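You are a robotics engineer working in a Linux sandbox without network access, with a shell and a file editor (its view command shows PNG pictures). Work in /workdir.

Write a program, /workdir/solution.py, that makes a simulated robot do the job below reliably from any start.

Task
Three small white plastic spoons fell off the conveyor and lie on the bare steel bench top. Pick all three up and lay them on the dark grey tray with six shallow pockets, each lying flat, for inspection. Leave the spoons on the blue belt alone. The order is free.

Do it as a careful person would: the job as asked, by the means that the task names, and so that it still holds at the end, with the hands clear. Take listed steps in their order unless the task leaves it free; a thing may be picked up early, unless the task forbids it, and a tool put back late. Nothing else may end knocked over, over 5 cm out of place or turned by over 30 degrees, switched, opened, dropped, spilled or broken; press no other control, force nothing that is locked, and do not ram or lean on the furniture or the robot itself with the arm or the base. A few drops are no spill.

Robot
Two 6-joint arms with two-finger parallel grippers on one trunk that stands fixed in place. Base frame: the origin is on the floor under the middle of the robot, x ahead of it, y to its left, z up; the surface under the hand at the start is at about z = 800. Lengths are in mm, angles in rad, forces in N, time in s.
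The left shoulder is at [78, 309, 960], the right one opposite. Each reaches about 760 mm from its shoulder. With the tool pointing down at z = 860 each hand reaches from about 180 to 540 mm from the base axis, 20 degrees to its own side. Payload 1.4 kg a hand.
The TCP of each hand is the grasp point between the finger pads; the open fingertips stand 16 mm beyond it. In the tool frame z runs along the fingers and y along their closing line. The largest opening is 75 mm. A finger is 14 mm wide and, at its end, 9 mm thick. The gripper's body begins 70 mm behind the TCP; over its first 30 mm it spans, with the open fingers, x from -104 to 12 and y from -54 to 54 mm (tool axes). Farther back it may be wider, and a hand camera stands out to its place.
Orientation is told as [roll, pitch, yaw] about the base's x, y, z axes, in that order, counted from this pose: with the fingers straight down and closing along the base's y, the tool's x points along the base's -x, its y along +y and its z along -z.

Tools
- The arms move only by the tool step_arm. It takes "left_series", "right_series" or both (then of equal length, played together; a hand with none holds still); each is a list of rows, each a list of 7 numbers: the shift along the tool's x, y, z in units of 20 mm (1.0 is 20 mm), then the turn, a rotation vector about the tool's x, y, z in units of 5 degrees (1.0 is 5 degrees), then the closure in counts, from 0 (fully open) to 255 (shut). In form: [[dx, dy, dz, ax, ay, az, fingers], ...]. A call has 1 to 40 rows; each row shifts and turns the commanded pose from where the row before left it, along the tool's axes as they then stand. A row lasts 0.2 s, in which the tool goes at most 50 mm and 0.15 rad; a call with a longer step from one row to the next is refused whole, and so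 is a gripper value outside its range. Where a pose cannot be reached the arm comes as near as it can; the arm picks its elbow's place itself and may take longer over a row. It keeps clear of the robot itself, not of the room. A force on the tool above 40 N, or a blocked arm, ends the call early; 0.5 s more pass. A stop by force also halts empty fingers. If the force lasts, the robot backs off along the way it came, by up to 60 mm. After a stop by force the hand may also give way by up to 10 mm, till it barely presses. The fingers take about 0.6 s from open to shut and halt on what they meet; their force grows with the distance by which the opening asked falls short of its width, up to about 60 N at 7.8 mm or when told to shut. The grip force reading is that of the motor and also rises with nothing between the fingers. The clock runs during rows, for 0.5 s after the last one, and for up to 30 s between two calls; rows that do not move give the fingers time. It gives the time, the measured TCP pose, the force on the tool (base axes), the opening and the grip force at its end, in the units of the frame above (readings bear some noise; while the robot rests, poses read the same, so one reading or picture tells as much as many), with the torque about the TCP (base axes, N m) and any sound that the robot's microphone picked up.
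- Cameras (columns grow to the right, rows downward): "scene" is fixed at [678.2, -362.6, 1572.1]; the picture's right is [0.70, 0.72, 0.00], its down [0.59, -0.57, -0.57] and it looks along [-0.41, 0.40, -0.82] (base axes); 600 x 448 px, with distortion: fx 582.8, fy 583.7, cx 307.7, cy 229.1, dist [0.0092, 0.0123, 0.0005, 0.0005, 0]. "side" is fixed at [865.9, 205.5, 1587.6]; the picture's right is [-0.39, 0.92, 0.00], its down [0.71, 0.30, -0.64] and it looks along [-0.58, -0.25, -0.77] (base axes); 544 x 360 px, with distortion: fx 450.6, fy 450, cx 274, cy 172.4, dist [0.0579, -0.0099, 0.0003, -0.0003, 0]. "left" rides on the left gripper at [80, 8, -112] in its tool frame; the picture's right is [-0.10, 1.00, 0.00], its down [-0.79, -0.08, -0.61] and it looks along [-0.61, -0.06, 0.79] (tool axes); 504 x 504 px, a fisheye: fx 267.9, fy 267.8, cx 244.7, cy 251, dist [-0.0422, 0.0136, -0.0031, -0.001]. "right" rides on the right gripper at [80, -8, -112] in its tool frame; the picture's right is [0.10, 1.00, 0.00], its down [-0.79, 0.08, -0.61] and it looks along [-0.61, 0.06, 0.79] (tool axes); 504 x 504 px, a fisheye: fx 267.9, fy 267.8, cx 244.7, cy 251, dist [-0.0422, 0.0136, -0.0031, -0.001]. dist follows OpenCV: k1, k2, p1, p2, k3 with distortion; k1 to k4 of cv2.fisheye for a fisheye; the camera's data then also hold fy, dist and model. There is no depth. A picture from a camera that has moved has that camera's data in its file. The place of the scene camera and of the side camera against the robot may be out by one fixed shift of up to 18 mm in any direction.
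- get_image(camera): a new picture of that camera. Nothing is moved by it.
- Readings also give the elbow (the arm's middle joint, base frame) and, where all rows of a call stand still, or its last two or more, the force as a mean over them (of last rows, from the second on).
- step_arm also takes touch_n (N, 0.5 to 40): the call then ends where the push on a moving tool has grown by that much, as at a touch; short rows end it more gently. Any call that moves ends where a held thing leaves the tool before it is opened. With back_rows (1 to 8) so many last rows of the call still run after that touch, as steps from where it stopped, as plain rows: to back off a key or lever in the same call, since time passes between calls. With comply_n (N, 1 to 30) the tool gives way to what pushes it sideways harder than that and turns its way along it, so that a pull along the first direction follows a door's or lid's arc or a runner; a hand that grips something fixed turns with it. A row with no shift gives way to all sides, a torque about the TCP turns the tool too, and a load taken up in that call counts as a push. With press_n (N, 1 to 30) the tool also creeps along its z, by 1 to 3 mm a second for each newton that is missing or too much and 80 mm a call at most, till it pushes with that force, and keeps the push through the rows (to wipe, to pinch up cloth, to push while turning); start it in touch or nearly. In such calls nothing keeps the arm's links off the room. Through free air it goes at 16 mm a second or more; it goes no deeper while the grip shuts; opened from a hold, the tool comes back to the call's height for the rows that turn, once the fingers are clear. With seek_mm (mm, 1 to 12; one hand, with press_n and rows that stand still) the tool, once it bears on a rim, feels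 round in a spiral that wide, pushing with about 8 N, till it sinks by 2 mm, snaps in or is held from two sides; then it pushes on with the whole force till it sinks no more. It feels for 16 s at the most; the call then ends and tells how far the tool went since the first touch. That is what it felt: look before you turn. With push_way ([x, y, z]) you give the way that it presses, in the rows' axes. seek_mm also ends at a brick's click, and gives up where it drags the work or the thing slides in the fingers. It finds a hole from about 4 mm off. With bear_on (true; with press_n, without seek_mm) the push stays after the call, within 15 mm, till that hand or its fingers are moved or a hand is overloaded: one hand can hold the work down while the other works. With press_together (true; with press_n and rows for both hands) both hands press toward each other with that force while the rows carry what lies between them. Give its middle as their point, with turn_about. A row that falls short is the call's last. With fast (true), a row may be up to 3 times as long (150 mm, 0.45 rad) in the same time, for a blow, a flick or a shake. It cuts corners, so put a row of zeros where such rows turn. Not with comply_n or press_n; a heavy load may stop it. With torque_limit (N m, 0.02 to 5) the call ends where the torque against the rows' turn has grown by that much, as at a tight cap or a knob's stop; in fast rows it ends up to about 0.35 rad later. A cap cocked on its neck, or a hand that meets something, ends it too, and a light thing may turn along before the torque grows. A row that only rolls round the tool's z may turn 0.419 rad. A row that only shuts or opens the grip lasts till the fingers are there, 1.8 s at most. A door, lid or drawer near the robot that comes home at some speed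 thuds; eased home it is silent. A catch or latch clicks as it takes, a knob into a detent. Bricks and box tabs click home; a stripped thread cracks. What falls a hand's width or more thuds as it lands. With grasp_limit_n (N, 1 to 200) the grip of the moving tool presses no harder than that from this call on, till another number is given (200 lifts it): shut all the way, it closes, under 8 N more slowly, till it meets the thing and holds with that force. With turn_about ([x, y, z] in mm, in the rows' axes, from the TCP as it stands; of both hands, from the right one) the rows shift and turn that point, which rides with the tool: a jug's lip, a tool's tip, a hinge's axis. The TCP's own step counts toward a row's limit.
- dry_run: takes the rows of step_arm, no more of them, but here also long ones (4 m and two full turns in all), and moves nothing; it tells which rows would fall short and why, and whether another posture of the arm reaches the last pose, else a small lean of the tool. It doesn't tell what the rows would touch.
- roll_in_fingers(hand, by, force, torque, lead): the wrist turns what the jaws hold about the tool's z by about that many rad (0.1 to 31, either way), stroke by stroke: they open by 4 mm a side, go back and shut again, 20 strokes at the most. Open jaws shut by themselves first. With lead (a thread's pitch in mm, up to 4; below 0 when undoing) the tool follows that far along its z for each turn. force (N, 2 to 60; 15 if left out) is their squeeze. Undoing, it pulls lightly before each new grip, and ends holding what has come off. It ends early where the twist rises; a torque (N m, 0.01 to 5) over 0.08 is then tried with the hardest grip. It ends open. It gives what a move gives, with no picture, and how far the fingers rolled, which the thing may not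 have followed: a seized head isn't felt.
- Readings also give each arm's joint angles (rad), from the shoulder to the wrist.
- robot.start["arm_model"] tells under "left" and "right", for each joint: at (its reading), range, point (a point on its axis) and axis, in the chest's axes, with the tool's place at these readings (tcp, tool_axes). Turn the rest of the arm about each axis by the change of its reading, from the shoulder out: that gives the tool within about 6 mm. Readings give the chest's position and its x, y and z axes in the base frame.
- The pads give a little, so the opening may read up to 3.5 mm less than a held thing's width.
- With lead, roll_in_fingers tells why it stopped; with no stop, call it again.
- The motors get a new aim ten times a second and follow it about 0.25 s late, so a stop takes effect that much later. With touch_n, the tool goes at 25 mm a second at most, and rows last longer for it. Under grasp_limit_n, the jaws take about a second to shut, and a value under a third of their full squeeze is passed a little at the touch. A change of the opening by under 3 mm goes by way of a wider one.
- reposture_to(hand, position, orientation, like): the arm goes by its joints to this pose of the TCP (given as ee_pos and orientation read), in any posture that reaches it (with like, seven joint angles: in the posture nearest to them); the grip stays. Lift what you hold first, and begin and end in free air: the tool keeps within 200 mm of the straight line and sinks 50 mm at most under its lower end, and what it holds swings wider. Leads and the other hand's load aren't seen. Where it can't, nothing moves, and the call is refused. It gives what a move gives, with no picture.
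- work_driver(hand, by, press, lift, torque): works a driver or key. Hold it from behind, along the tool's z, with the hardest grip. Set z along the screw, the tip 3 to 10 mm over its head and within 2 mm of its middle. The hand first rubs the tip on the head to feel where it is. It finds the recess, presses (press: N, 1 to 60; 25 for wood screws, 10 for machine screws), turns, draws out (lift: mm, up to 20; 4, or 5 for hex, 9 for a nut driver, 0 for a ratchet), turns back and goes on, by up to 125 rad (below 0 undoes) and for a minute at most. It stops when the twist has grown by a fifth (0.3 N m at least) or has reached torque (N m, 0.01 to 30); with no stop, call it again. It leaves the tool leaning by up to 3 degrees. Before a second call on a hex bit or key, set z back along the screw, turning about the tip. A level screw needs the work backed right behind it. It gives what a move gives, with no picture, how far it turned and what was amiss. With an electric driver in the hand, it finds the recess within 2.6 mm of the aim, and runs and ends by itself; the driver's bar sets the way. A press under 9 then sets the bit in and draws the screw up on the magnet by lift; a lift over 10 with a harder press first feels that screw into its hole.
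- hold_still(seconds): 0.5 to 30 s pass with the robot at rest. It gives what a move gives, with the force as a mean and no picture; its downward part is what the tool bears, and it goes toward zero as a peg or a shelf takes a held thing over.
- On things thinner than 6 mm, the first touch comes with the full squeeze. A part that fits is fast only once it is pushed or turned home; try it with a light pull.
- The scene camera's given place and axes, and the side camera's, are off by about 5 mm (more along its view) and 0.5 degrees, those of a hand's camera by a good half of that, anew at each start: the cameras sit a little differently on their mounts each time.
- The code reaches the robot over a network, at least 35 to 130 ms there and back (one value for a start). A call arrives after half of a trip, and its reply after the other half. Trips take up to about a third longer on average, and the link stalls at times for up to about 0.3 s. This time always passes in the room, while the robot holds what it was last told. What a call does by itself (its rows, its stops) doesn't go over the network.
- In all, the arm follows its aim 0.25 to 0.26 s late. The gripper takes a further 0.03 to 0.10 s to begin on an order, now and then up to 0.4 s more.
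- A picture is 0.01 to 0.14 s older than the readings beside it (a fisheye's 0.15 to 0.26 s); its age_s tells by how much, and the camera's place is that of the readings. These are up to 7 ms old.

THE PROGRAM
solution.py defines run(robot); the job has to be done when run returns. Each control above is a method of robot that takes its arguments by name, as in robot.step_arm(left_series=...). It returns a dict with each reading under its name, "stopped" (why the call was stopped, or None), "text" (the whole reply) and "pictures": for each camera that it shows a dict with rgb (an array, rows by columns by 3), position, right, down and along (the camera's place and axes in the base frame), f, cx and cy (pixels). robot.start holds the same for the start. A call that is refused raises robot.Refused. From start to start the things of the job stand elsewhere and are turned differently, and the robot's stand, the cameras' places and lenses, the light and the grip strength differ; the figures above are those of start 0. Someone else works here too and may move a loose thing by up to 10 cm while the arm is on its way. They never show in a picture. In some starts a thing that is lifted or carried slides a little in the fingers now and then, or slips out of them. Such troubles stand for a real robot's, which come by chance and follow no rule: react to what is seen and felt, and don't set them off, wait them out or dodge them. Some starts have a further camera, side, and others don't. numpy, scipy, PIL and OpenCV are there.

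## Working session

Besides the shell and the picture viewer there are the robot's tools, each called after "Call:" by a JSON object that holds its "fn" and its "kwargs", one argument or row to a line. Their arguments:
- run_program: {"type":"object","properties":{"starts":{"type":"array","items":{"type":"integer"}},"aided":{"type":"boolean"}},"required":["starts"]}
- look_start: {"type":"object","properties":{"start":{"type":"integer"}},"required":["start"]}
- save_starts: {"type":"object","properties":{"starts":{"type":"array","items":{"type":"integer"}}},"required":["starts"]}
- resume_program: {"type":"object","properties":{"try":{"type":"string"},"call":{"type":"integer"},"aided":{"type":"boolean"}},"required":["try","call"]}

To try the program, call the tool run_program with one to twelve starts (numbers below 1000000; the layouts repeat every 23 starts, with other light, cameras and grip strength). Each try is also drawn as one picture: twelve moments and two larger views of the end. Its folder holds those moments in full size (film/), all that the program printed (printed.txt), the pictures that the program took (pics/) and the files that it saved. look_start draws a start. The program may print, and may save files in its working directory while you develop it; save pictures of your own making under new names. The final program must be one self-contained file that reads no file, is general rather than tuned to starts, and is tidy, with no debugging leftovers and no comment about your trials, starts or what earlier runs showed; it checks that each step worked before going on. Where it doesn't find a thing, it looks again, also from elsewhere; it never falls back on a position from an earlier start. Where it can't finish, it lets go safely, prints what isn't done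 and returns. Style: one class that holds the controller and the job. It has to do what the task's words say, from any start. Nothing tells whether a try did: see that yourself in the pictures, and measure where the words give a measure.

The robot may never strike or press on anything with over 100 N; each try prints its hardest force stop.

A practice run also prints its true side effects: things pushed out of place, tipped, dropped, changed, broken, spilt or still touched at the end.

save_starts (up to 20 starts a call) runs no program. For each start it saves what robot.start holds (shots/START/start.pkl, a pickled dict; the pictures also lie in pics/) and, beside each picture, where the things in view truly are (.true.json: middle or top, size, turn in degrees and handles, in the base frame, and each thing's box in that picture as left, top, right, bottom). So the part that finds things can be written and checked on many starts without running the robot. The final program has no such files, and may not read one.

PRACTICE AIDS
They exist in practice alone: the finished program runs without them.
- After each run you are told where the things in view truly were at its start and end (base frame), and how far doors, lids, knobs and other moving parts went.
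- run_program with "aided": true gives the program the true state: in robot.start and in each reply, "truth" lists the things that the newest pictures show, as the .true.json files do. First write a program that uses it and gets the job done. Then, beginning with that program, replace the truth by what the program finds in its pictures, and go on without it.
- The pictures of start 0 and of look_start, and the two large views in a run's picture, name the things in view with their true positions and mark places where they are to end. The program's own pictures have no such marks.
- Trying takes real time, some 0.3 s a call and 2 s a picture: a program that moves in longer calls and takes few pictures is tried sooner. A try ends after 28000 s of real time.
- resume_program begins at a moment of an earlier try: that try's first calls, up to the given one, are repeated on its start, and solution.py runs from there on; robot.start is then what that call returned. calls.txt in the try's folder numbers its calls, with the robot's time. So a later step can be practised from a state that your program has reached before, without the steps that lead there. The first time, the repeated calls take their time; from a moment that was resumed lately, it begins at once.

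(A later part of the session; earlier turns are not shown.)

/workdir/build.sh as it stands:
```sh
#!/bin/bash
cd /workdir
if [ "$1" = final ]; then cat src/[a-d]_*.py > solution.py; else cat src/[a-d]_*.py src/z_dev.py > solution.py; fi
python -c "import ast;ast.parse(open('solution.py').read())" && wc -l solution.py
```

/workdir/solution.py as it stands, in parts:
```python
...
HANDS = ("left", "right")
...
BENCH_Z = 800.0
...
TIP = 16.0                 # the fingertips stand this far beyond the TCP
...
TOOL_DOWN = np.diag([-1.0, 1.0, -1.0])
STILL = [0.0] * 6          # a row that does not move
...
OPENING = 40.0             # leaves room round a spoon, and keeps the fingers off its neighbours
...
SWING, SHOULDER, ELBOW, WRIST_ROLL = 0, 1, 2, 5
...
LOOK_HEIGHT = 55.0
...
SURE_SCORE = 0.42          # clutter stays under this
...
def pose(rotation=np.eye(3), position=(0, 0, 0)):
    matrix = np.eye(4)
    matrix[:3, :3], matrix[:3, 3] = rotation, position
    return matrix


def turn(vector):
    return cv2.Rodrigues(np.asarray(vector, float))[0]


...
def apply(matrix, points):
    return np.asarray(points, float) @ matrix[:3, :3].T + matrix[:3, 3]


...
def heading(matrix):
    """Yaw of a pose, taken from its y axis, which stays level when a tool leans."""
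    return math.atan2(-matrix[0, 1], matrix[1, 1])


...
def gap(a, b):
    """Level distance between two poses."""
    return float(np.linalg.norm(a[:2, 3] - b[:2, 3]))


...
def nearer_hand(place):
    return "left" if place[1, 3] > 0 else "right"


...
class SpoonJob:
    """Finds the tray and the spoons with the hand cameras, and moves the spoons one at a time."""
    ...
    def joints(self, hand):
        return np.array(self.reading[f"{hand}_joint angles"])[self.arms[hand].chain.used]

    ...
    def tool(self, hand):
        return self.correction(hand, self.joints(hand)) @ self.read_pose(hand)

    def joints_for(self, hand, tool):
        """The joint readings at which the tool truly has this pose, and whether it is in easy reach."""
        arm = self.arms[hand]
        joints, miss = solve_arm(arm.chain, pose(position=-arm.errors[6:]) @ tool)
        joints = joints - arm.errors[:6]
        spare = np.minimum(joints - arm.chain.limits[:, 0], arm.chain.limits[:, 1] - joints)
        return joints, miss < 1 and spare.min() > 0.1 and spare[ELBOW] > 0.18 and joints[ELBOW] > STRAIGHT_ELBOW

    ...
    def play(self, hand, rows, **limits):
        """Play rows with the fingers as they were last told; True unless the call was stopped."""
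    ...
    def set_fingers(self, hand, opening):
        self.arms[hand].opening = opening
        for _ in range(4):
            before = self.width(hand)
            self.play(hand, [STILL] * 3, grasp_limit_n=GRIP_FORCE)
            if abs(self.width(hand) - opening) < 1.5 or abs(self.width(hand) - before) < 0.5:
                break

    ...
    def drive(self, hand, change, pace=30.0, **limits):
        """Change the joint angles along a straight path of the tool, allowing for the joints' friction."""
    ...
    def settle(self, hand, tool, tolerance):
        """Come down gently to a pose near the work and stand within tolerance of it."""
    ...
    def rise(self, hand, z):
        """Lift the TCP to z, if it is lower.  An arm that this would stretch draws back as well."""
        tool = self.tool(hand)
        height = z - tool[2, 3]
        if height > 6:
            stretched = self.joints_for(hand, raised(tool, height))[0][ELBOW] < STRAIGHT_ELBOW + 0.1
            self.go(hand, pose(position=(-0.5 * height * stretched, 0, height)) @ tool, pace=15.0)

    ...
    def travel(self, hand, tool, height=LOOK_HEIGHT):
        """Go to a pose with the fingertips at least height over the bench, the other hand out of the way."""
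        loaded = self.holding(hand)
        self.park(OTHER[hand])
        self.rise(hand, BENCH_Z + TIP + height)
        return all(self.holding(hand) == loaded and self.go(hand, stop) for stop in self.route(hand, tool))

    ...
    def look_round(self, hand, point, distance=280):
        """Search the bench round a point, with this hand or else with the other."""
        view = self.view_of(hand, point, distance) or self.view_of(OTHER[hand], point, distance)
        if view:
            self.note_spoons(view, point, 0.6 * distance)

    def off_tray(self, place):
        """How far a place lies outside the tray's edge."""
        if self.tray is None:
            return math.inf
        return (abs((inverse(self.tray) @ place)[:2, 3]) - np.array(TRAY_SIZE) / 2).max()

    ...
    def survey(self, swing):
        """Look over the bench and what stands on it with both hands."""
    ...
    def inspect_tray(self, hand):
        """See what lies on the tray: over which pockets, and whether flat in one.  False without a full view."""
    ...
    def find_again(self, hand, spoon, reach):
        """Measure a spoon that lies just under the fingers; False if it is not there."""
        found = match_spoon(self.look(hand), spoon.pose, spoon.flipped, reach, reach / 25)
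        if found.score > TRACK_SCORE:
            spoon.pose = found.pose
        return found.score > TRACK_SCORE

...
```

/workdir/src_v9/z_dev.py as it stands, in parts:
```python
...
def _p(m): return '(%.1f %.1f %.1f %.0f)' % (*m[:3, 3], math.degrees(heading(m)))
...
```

```bash
cd /workdir; cat > harness_rake.py <<'EOF'


# ======== practice harness: draw a spoon back with slanting shut fingers
def tool_raking(point, tilt, side):
    rotation = turn((0, -tilt, 0)) @ turn((0, 0, side * math.pi / 2)) @ TOOL_DOWN
    return pose(rotation, point - rotation @ (0, -4 * np.sign(rotation[2, 1]), TIP))
def _rake(j, spoon, tilt, near, force, opening):
    def aim(back=0.0):
        return tool_raking(spoon.pose[:3, 3] - (near, 0, 0), tilt, side) @ pose(position=(0, 0, -back))
    options = []
    for hand, side in itertools.product(HANDS, (-1, 1)):
        (q, ok), ok2 = j.joints_for(hand, aim()), j.joints_for(hand, aim(70))[1]
        if ok and ok2: options.append((abs(q[WRIST_ROLL]) + abs(q[SWING]), hand, side))
    if not options: return print('DROPPED no stance')
    _, hand, side = min(options)
    j.rise(hand, BENCH_Z + TIP + LOOK_HEIGHT); j.set_fingers(hand, opening)
    if not j.travel(hand, aim(70)): return print('DROPPED no travel')
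    for back, reach in ((30, 9), (22, 7)):
        a = j.settle(hand, aim(back), 1.5); b = j.find_again(hand, spoon, reach)
    j.settle(hand, aim(5), 1.5)
    def tip(): t = j.tool(hand); return (apply(t, (0, -4 * np.sign(t[2, 1]), TIP)) - spoon.pose[:3, 3]).round(1), round(math.degrees(math.acos(-t[2, 2])))
    t0 = tip()
    press = dict(press_n=force, push_way=(-j.tool(hand)[2, :3]).tolist())
    j.play(hand, [STILL] * 6, **press)
    t1 = tip(); f1 = j.reading[hand + '_ft_force']
    target = pose(position=(-35, 0, 0)) @ j.tool(hand)
    for _ in range(3):
        target[2, 3] = j.tool(hand)[2, 3]
        change = j.joints_for(hand, target)[0] - j.joints(hand)
        if not j.drive(hand, change, pace=4.0, **press) or gap(target, j.tool(hand)) < 2: break
    t2 = tip()
    j.rise(hand, BENCH_Z + TIP + LOOK_HEIGHT); j.set_fingers(hand, OPENING)
    print('DROPPED   ', hand, side, b, t0, t1, f1, t2)
def _work(j):
    j.survey(0.0); j.checked = j.inspect_tray('right')
    for tilt, near, force, opening in _CASES:
        ok = [s for s in j.loose if s.score > SURE_SCORE and s.pose[0, 3] > 380 and j.off_tray(s.pose) > 45 and j.off_tray(pose(position=(-60, 0, 0)) @ s.pose) > 45]
        if not ok: break
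        spoon = max(ok, key=lambda s: s.pose[0, 3])
        j.look_round(nearer_hand(spoon.pose), spoon.pose[:2, 3], 225); before = spoon.pose.copy()
        _rake(j, spoon, math.radians(tilt), near, force, opening)
        j.look_round(nearer_hand(before), before[:2, 3], 225)
        now = min((s for s in j.loose if s.score > SURE_SCORE), key=lambda s: gap(s.pose, before))
        print('DROPPED', (tilt, near, force, opening), _p(before), 'moved', (now.pose - before)[:2, 3].round(), round(math.degrees(heading(now.pose))), 'F' * now.flipped)
SpoonJob.work = _work
_CASES = [(42, 0, 2, 0), (42, 7, 2, 0), (42, 0, 5, 0), (33, 0, 2, 0), (42, 7, 5, 0), (42, 0, 2, 5), (33, 7, 2, 0), (42, -4, 2, 0)]
EOF
./build.sh; cat harness_rake.py >> solution.py; python -c "import ast;ast.parse(open('solution.py').read())"
```

```text
1408 solution.py
```

Call:
{"fn": "run_program", "kwargs": {
  "starts": [20,16,6],
  "aided": true
}}

```text
start 20: the program ran to its end; ended at 601 s after 296 calls; force stops 0; side effects: none; picture: runs/052_start20/film.png
truly, at the start (base frame, mm): plastic spoon middle [573.0, 139.0, 803.0], turned -156.0 degrees; sample tray middle [386.0, 27.0, 805.0], turned 179.0 degrees; plastic spoon middle [486.0, -189.0, 803.0], turned -20.0 degrees; plastic spoon middle [364.0, -284.0, 803.0], turned 148.0 degrees; tare key middle [562.0, 439.0, 836.0], slid to -0.0 (shut 0.0, open 2.0); sample cup middle [575.0, 332.0, 828.0], turned -90.0 degrees; bench scale middle [630.0, 482.0, 821.0], turned -90.0 degrees; catch tray middle [654.0, -171.0, 825.0], turned -90.0 degrees; batch card middle [580.0, 657.0, 801.0], turned -86.0 degrees
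truly, at the end (base frame, mm): plastic spoon middle [483.0, 143.0, 803.0], turned -110.0 degrees; sample tray middle [386.0, 27.0, 805.0], turned 179.0 degrees; plastic spoon middle [441.0, -199.0, 803.0], turned -18.0 degrees; plastic spoon middle [364.0, -284.0, 803.0], turned 148.0 degrees; tare key middle [562.0, 439.0, 836.0], slid to -0.0 (shut 0.0, open 2.0); sample cup middle [575.0, 332.0, 828.0], turned -90.0 degrees; scrap cup middle [575.0, -485.0, 828.0], turned -90.0 degrees; start button middle [572.0, -605.0, 874.0], slid to -0.0 (shut 0.0, open 4.0); bench scale middle [630.0, 482.0, 821.0], turned -90.0 degrees
truly, parts that move: tare key slides from 0 (shut) to 2 (open) mm: -0 at the start, -0 to -0 on the way, -0 at the end; start button slides from 0 (shut) to 4 (open) mm: -0 at the start, -0 to -0 on the way, -0 at the end; encoder arm turns from 0 (shut) to 100 (open) degrees: -0 at the start, -0 to -0 on the way, -0 at the end; measuring wheel turns from 0 (shut) to 360 (open) degrees: -0 at the start, -0 to -0 on the way, -0 at the end
Not done: 0 of 3 spoons lie on the tray, 0 of them flat in a pocket.

start 16: the program ran to its end; ended at 622 s after 310 calls; force stops 0; side effects: none; picture: runs/052_start16/film.png
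truly, at the start (base frame, mm): plastic spoon middle [527.0, 224.0, 803.0], turned 16.0 degrees; sample tray middle [503.0, -108.0, 805.0], turned 6.0 degrees; plastic spoon middle [431.0, -288.0, 803.0], turned -114.0 degrees; plastic spoon middle [338.0, -137.0, 803.0], turned 134.0 degrees; tare key middle [587.0, 407.0, 836.0], slid to -0.0 (shut 0.0, open 2.0); sample cup middle [600.0, 300.0, 828.0], turned -90.0 degrees; bench scale middle [655.0, 450.0, 821.0], turned -90.0 degrees; batch card middle [605.0, 625.0, 801.0], turned -86.0 degrees; scrap cup middle [625.0, -485.0, 828.0], turned -90.0 degrees; catch tray middle [704.0, -171.0, 825.0], turned -90.0 degrees
truly, at the end (base frame, mm): plastic spoon middle [391.0, 249.0, 803.0], turned 34.0 degrees; sample tray middle [503.0, -108.0, 805.0], turned 6.0 degrees; plastic spoon middle [459.0, -292.0, 803.0], turned -98.0 degrees; plastic spoon middle [338.0, -137.0, 803.0], turned 134.0 degrees; tare key middle [587.0, 407.0, 836.0], slid to -0.0 (shut 0.0, open 2.0); sample cup middle [600.0, 300.0, 828.0], turned -90.0 degrees; scrap cup middle [625.0, -485.0, 828.0], turned -90.0 degrees
truly, parts that move: tare key slides from 0 (shut) to 2 (open) mm: -0 at the start, -0 to -0 on the way, -0 at the end; encoder arm turns from 0 (shut) to 100 (open) degrees: -0 at the start, -0 to -0 on the way, -0 at the end; measuring wheel turns from 0 (shut) to 360 (open) degrees: -0 at the start, -0 to -0 on the way, -0 at the end; start button slides from 0 (shut) to 4 (open) mm: -0 at the start, -0 to -0 on the way, -0 at the end; speed dial turns from 0 (shut) to 120 (open) degrees: 0 at the start, 0 to 0 on the way, 0 at the end; stop button slides from 0 (shut) to 4 (open) mm: -0 at the start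, -0 to -0 on the way, -0 at the end
Not done: 0 of 3 spoons lie on the tray, 0 of them flat in a pocket.

start 6: the program ran to its end; ended at 650 s after 320 calls; force stops 0; side effects: none; picture: runs/052_start6/film.png
truly, at the start (base frame, mm): plastic spoon middle [382.0, 164.0, 803.0], turned -175.0 degrees; sample tray middle [305.0, 14.0, 805.0], turned 89.0 degrees; plastic spoon middle [493.0, -77.0, 803.0], turned -93.0 degrees; plastic spoon middle [421.0, -160.0, 803.0], turned 141.0 degrees; tare key middle [536.0, 457.0, 836.0], slid to -0.0 (shut 0.0, open 2.0); sample cup middle [549.0, 350.0, 828.0], turned -90.0 degrees; bench scale middle [604.0, 500.0, 821.0], turned -90.0 degrees; catch tray middle [654.0, -121.0, 825.0], turned -90.0 degrees; batch card middle [554.0, 675.0, 801.0], turned -86.0 degrees; scrap cup middle [575.0, -435.0, 828.0], turned -90.0 degrees; measuring wheel middle [715.0, 44.0, 932.0], turned to -0.0 degrees (shut 0.0, open 360.0); tub lid middle [674.0, 355.0, 856.0], turned -90.0 degrees
truly, at the end (base frame, mm): plastic spoon middle [382.0, 164.0, 803.0], turned -175.0 degrees; sample tray middle [305.0, 14.0, 805.0], turned 89.0 degrees; plastic spoon middle [472.0, -59.0, 803.0], turned -93.0 degrees; plastic spoon middle [421.0, -160.0, 803.0], turned 141.0 degrees; sample cup middle [549.0, 350.0, 828.0], turned -90.0 degrees; tare key middle [536.0, 457.0, 836.0], slid to -0.0 (shut 0.0, open 2.0); scrap cup middle [575.0, -435.0, 828.0], turned -90.0 degrees; start button middle [572.0, -555.0, 874.0], slid to -0.0 (shut 0.0, open 4.0); bench scale middle [604.0, 500.0, 821.0], turned -90.0 degrees; stop button middle [572.0, -625.0, 874.0], slid to -0.0 (shut 0.0, open 4.0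)
truly, parts that move: tare key slides from 0 (shut) to 2 (open) mm: -0 at the start, -0 to -0 on the way, -0 at the end; measuring wheel turns from 0 (shut) to 360 (open) degrees: -0 at the start, -0 to -0 on the way, -0 at the end; start button slides from 0 (shut) to 4 (open) mm: -0 at the start, -0 to -0 on the way, -0 at the end; encoder arm turns from 0 (shut) to 100 (open) degrees: -0 at the start, -0 to -0 on the way, -0 at the end; speed dial turns from 0 (shut) to 120 (open) degrees: 0 at the start, 0 to 0 on the way, 0 at the end; stop button slides from 0 (shut) to 4 (open) mm: -0 at the start, -0 to -0 on the way, -0 at the end
Not done: 0 of 3 spoons lie on the tray, 0 of them flat in a pocket.
```

```bash
cd /workdir; for d in runs/052_start*; do echo == $d; grep -E 'DROPPED|STOP|BUMP' $d/trace.txt | sed 's/DROPPED//; s/array//g; s/  */ /g' | cut -c1-170; done
```

```text
== runs/052_start16
 left -1 False (([-3.3, 0.2, 4.8]), 42) (([-3.8, 0.7, -2.7]), 42) [-3.4, -0.6, 6.1] (([-27.5, -3.8, -5.2]), 44)
 (42, 0, 2, 0) (529.9 226.7 805.5 16) moved [-65. 42.] 27 
 left 1 True (([-12. , 1.3, 5.9]), 40) (([-5.8, 0.7, 3.5]), 42) [-0.7, 0.5, 4.6] (([-29.1, 0.9, -3.9]), 44)
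 (42, 7, 2, 0) (463.7 269.6 805.5 27) moved [ 4. -7.] 41 
 left 1 True (([-4.9, 0.7, 5. ]), 40) (([3.1, 0. , 2.2]), 43) [-3.1, 1.2, 6.9] (([-18.2, -0. , -1.3]), 46)
 (42, 0, 5, 0) (467.6 262.5 805.5 41) moved [-27. -5.] 41 
 left 1 True (([-4.5, 0.5, 5.8]), 35) (([ 3.5, -0.5, 3.5]), 37) [-3.0, 1.2, 3.9] (([-19.5, -1.1, 0.4]), 39)
 (33, 0, 2, 0) (439.7 257.6 805.5 41) moved [-49. -3.] 33 
 right 1 True (([-11. , 1.1, 4. ]), 40) (([-9.4, 1.1, -2.3]), 40) [-6.3, 0.6, 10.2] (([-29.5, 3.3, -4.8]), 44)
 (42, 7, 5, 0) (427.1 -294.4 805.5 -114) moved [ 5. -4.] -110 
 right 1 True (([-3.2, 1.2, 5.1]), 40) (([-0.7, 1.4, -0.3]), 41) [-5.7, 0.5, 9.0] (([-21. , 4.7, -2. ]), 44)
 (42, 0, 2, 5) (432.8 -298.7 805.5 -110) moved [12. -3.] -108 
 right 1 True (([-10.2, 1.1, 4.4]), 35) (([-6. , 1.1, -2. ]), 36) [0.3, 0.8, 4.4] (([-28.5, 2.7, -5.2]), 38)
 (33, 7, 2, 0) (445.0 -302.3 805.5 -109) moved [5. 1.] -104 
 right 1 True (([1. , 1.2, 5.1]), 41) (([6.5, 1.8, 3.2]), 42) [-1.1, 1.1, 4.9] (([-21. , 1.4, -3.4]), 43)
 (42, -4, 2, 0) (450.2 -300.1 805.5 -103) moved [ 6. -1.] -99 
== runs/052_start20
 left -1 True (([-1.8, -0.2, 5.2]), 43) (([-1.5, -0. , 4.7]), 43) [-1.0, -0.9, 4.5] (([-34.2, -1.4, 2.9]), 43)
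 (42, 0, 2, 0) (566.1 124.4 805.5 -158) moved [-53. 12.] -157 
 left -1 True (([-9.6, 0.1, 5.2]), 42) (([-6. , -1.1, 1.9]), 43) [-1.8, 0.9, 5.5] (([-36.2, -6.3, -3.1]), 44)
 (42, 7, 2, 0) (511.6 134.9 805.5 -158) moved [ 7. -0.] -151 
 left -1 True (([-3.2, -1. , 5.7]), 43) (([ 3.9, -3.2, 4.4]), 45) [-1.7, 0.3, 4.8] (([-25.3, -6.2, 1.3]), 46)
 (42, 0, 5, 0) (518.3 134.8 805.5 -150) moved [-35. 0.] -145 
 left -1 True (([-1.4, 0.2, 4.6]), 34) (([ 2.1, -1. , 4.3]), 35) [-1.8, -0.6, 4.1] (([-31.2, -3.6, 0.9]), 36)
 (33, 0, 2, 0) (482.4 133.2 805.5 -146) moved [-20. -1.] -136 
 right 1 True (([-9.8, 1.2, 4.8]), 41) (([-4.5, 1.8, 3.6]), 42) [-2.2, 0.0, 5.8] (([-30.9, 5.6, 0.1]), 44)
 (42, 7, 5, 0) (478.5 -202.1 805.5 -22) moved [-47. -8.] -20 
 left -1 True (([-1.7, -1.1, 5.7]), 42) (([-1.4, -1.2, 5.3]), 43) [-0.8, -0.8, 6.4] (([-33.9, -5. , -1.2]), 43)
 (42, 0, 2, 5) (461.1 131.2 805.5 -136) moved [3. 1.] -129 
 left -1 True (([-10.2, 0.7, 4.5]), 34) (([-7.2, -0.4, -0.5]), 35) [-0.6, 0.3, 3.7] (([-37.6, -7.9, -3.7]), 36)
 (33, 7, 2, 0) (463.9 132.7 805.5 -130) moved [6. 1.] -115 
 left -1 True (([1.4, 0.2, 4.7]), 42) (([ 5. , -1.4, 4.1]), 43) [-1.4, 0.0, 5.5] (([-25.6, -6.7, -2.9]), 44)
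 (42, -4, 2, 0) (470.4 134.0 805.5 -114) moved [ 6. -3.] -110 
== runs/052_start6
 left -1 True (([-1.1, -1.5, 7.9]), 43) (([-1.1, -1.3, 7.6]), 43) [2.8, -4.7, 4.8] (([-36.8, 1.1, 2. ]), 44)
 (42, 0, 2, 0) (495.5 -87.1 805.5 -93) moved [0. 8.] -94 
 left -1 True (([-9.8, -2.3, 5.3]), 43) (([-9.7, -1.8, 4.2]), 43) [0.2, -1.5, 5.4] (([-42.7, -4.5, 2.5]), 44)
 (42, 7, 2, 0) (496.0 -79.4 805.5 -94) moved [6. 1.] -94 
 left -1 True (([-1.7, -1.4, 7.6]), 43) (([-1.5, -1.3, 7. ]), 43) [2.3, -5.1, 6.6] (([-34.2, -2.3, 1.2]), 45)
 (42, 0, 5, 0) (502.2 -78.5 805.5 -93) moved [3. 2.] -96 
 left -1 True (([-0.5, -0.5, 7.2]), 34) (([-0.8, -0.6, 7.1]), 34) [-1.4, 1.6, 5.7] (([-38. , -3.3, 1.3]), 34)
 (33, 0, 2, 0) (505.9 -77.3 805.5 -96) moved [ 3. -0.] -97 
 left -1 True (([-10.4, 1.3, 3.9]), 42) (([-10.7, 1.3, 3.4]), 42) [-1.2, -0.9, 4.6] (([-41.2, -4.5, 2. ]), 44)
 (42, 7, 5, 0) (510.0 -80.1 805.5 -97) moved [8. 2.] -97 
 left -1 True (([-1.3, -1. , 6. ]), 43) (([-1.3, -1. , 5.7]), 43) [3.1, -3.4, 4.7] (([-36.6, -2.1, 3.9]), 43)
 (42, 0, 2, 5) (518.6 -78.3 805.5 -97) moved [11. 0.] -92 
 right 1 True (([-8.9, 0.5, 5.5]), 34) (([-7.8, 1.2, -1.4]), 34) [-0.7, 0.1, 4.0] (([-39.3, 9.9, -4.6]), 35)
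 (33, 7, 2, 0) (531.1 -80.9 805.5 -93) moved [6. 2.] -90 
 left -1 True (([ 2.6, -0.1, 5.9]), 43) (([ 2.4, -0.1, 5.6]), 43) [-2.1, 2.9, 3.6] (([-34.6, -0.7, 5.2]), 43)
 (42, -4, 2, 0) (538.6 -79.0 805.5 -90) moved [-65. 14.] -94 
```

```bash
cd /workdir && cp good_051.py solution.py && md5sum solution.py && wc -l solution.py src/* && ls
```

```text
12894728a0d3fff9dd32c02ac8802c62  solution.py
  1333 solution.py
   417 src/a_head.py
   121 src/b_tray.py
   107 src/c_spoon.py
   688 src/d_job.py
    75 src/z_dev.py
  2741 total
build.sh
cupdata.pkl
cups.py
dev.py
drv.npy
e1.py
e10.py
e2.py
e3.py
e4.py
e5.py
e6.py
e7.py
e8.py
e9.py
ed.py
ends.py
exp2.py
exp_base.py
fits.pkl
geo.py
good_023.py
good_051.py
harness_drag.py
harness_drop.py
harness_drop2.py
harness_drop3.py
harness_far.py
harness_flip.py
harness_flip3.py
harness_pull.py
harness_rake.py
harness_slide.py
harness_stub.py
harness_stub2.py
harness_stub3.py
kin.py
layouts.txt
lib0.py
mc.pkl
mkresume.py
mkset.py
mkset2.py
pics
r35.pkl
r35_old.pkl
rec.pkl
runs
seg.pkl
shots
show.py
solution.py
sq.py
src
src_v1
src_v2
src_v3
src_v4
src_v5
src_v6
src_v7
src_v8
src_v9
start0
t1.py
t10.py
t11.py
t12.py
t13.py
t14.py
t15.py
t2.py
t20.py
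t21.py
t22.py
t23.py
t24.py
t25.py
t26.py
t27.py
t28.py
t29.py
t3.py
t30.py
t31.py
t32.py
t33.py
t34.py
t35.py
t36.py
t37.py
t38.py
t39.py
t4.py
t40.py
t41.py
t42.py
t43.py
t44.py
t45.py
t46.py
t47.py
t48.py
t49.py
t5.py
t50.py
t51.py
t52.py
t53.py
t54.py
t55.py
t56.py
t57.py
t58.py
t59.py
t6.py
t60.py
t61.py
t62.py
t63.py
t64.py
t65.py
t66.py
t67.py
t68.py
t69.py
t7.py
t70.py
t71.py
t72.py
t73.py
t74.py
t75.py
t76.py
t77.py
t8.py
t9.py
things.pkl
tr.sh
tr2.sh
tr3.sh
tr4.sh
trayfit.py
trayhist.py
tt.py
v
wrist.pkl
```

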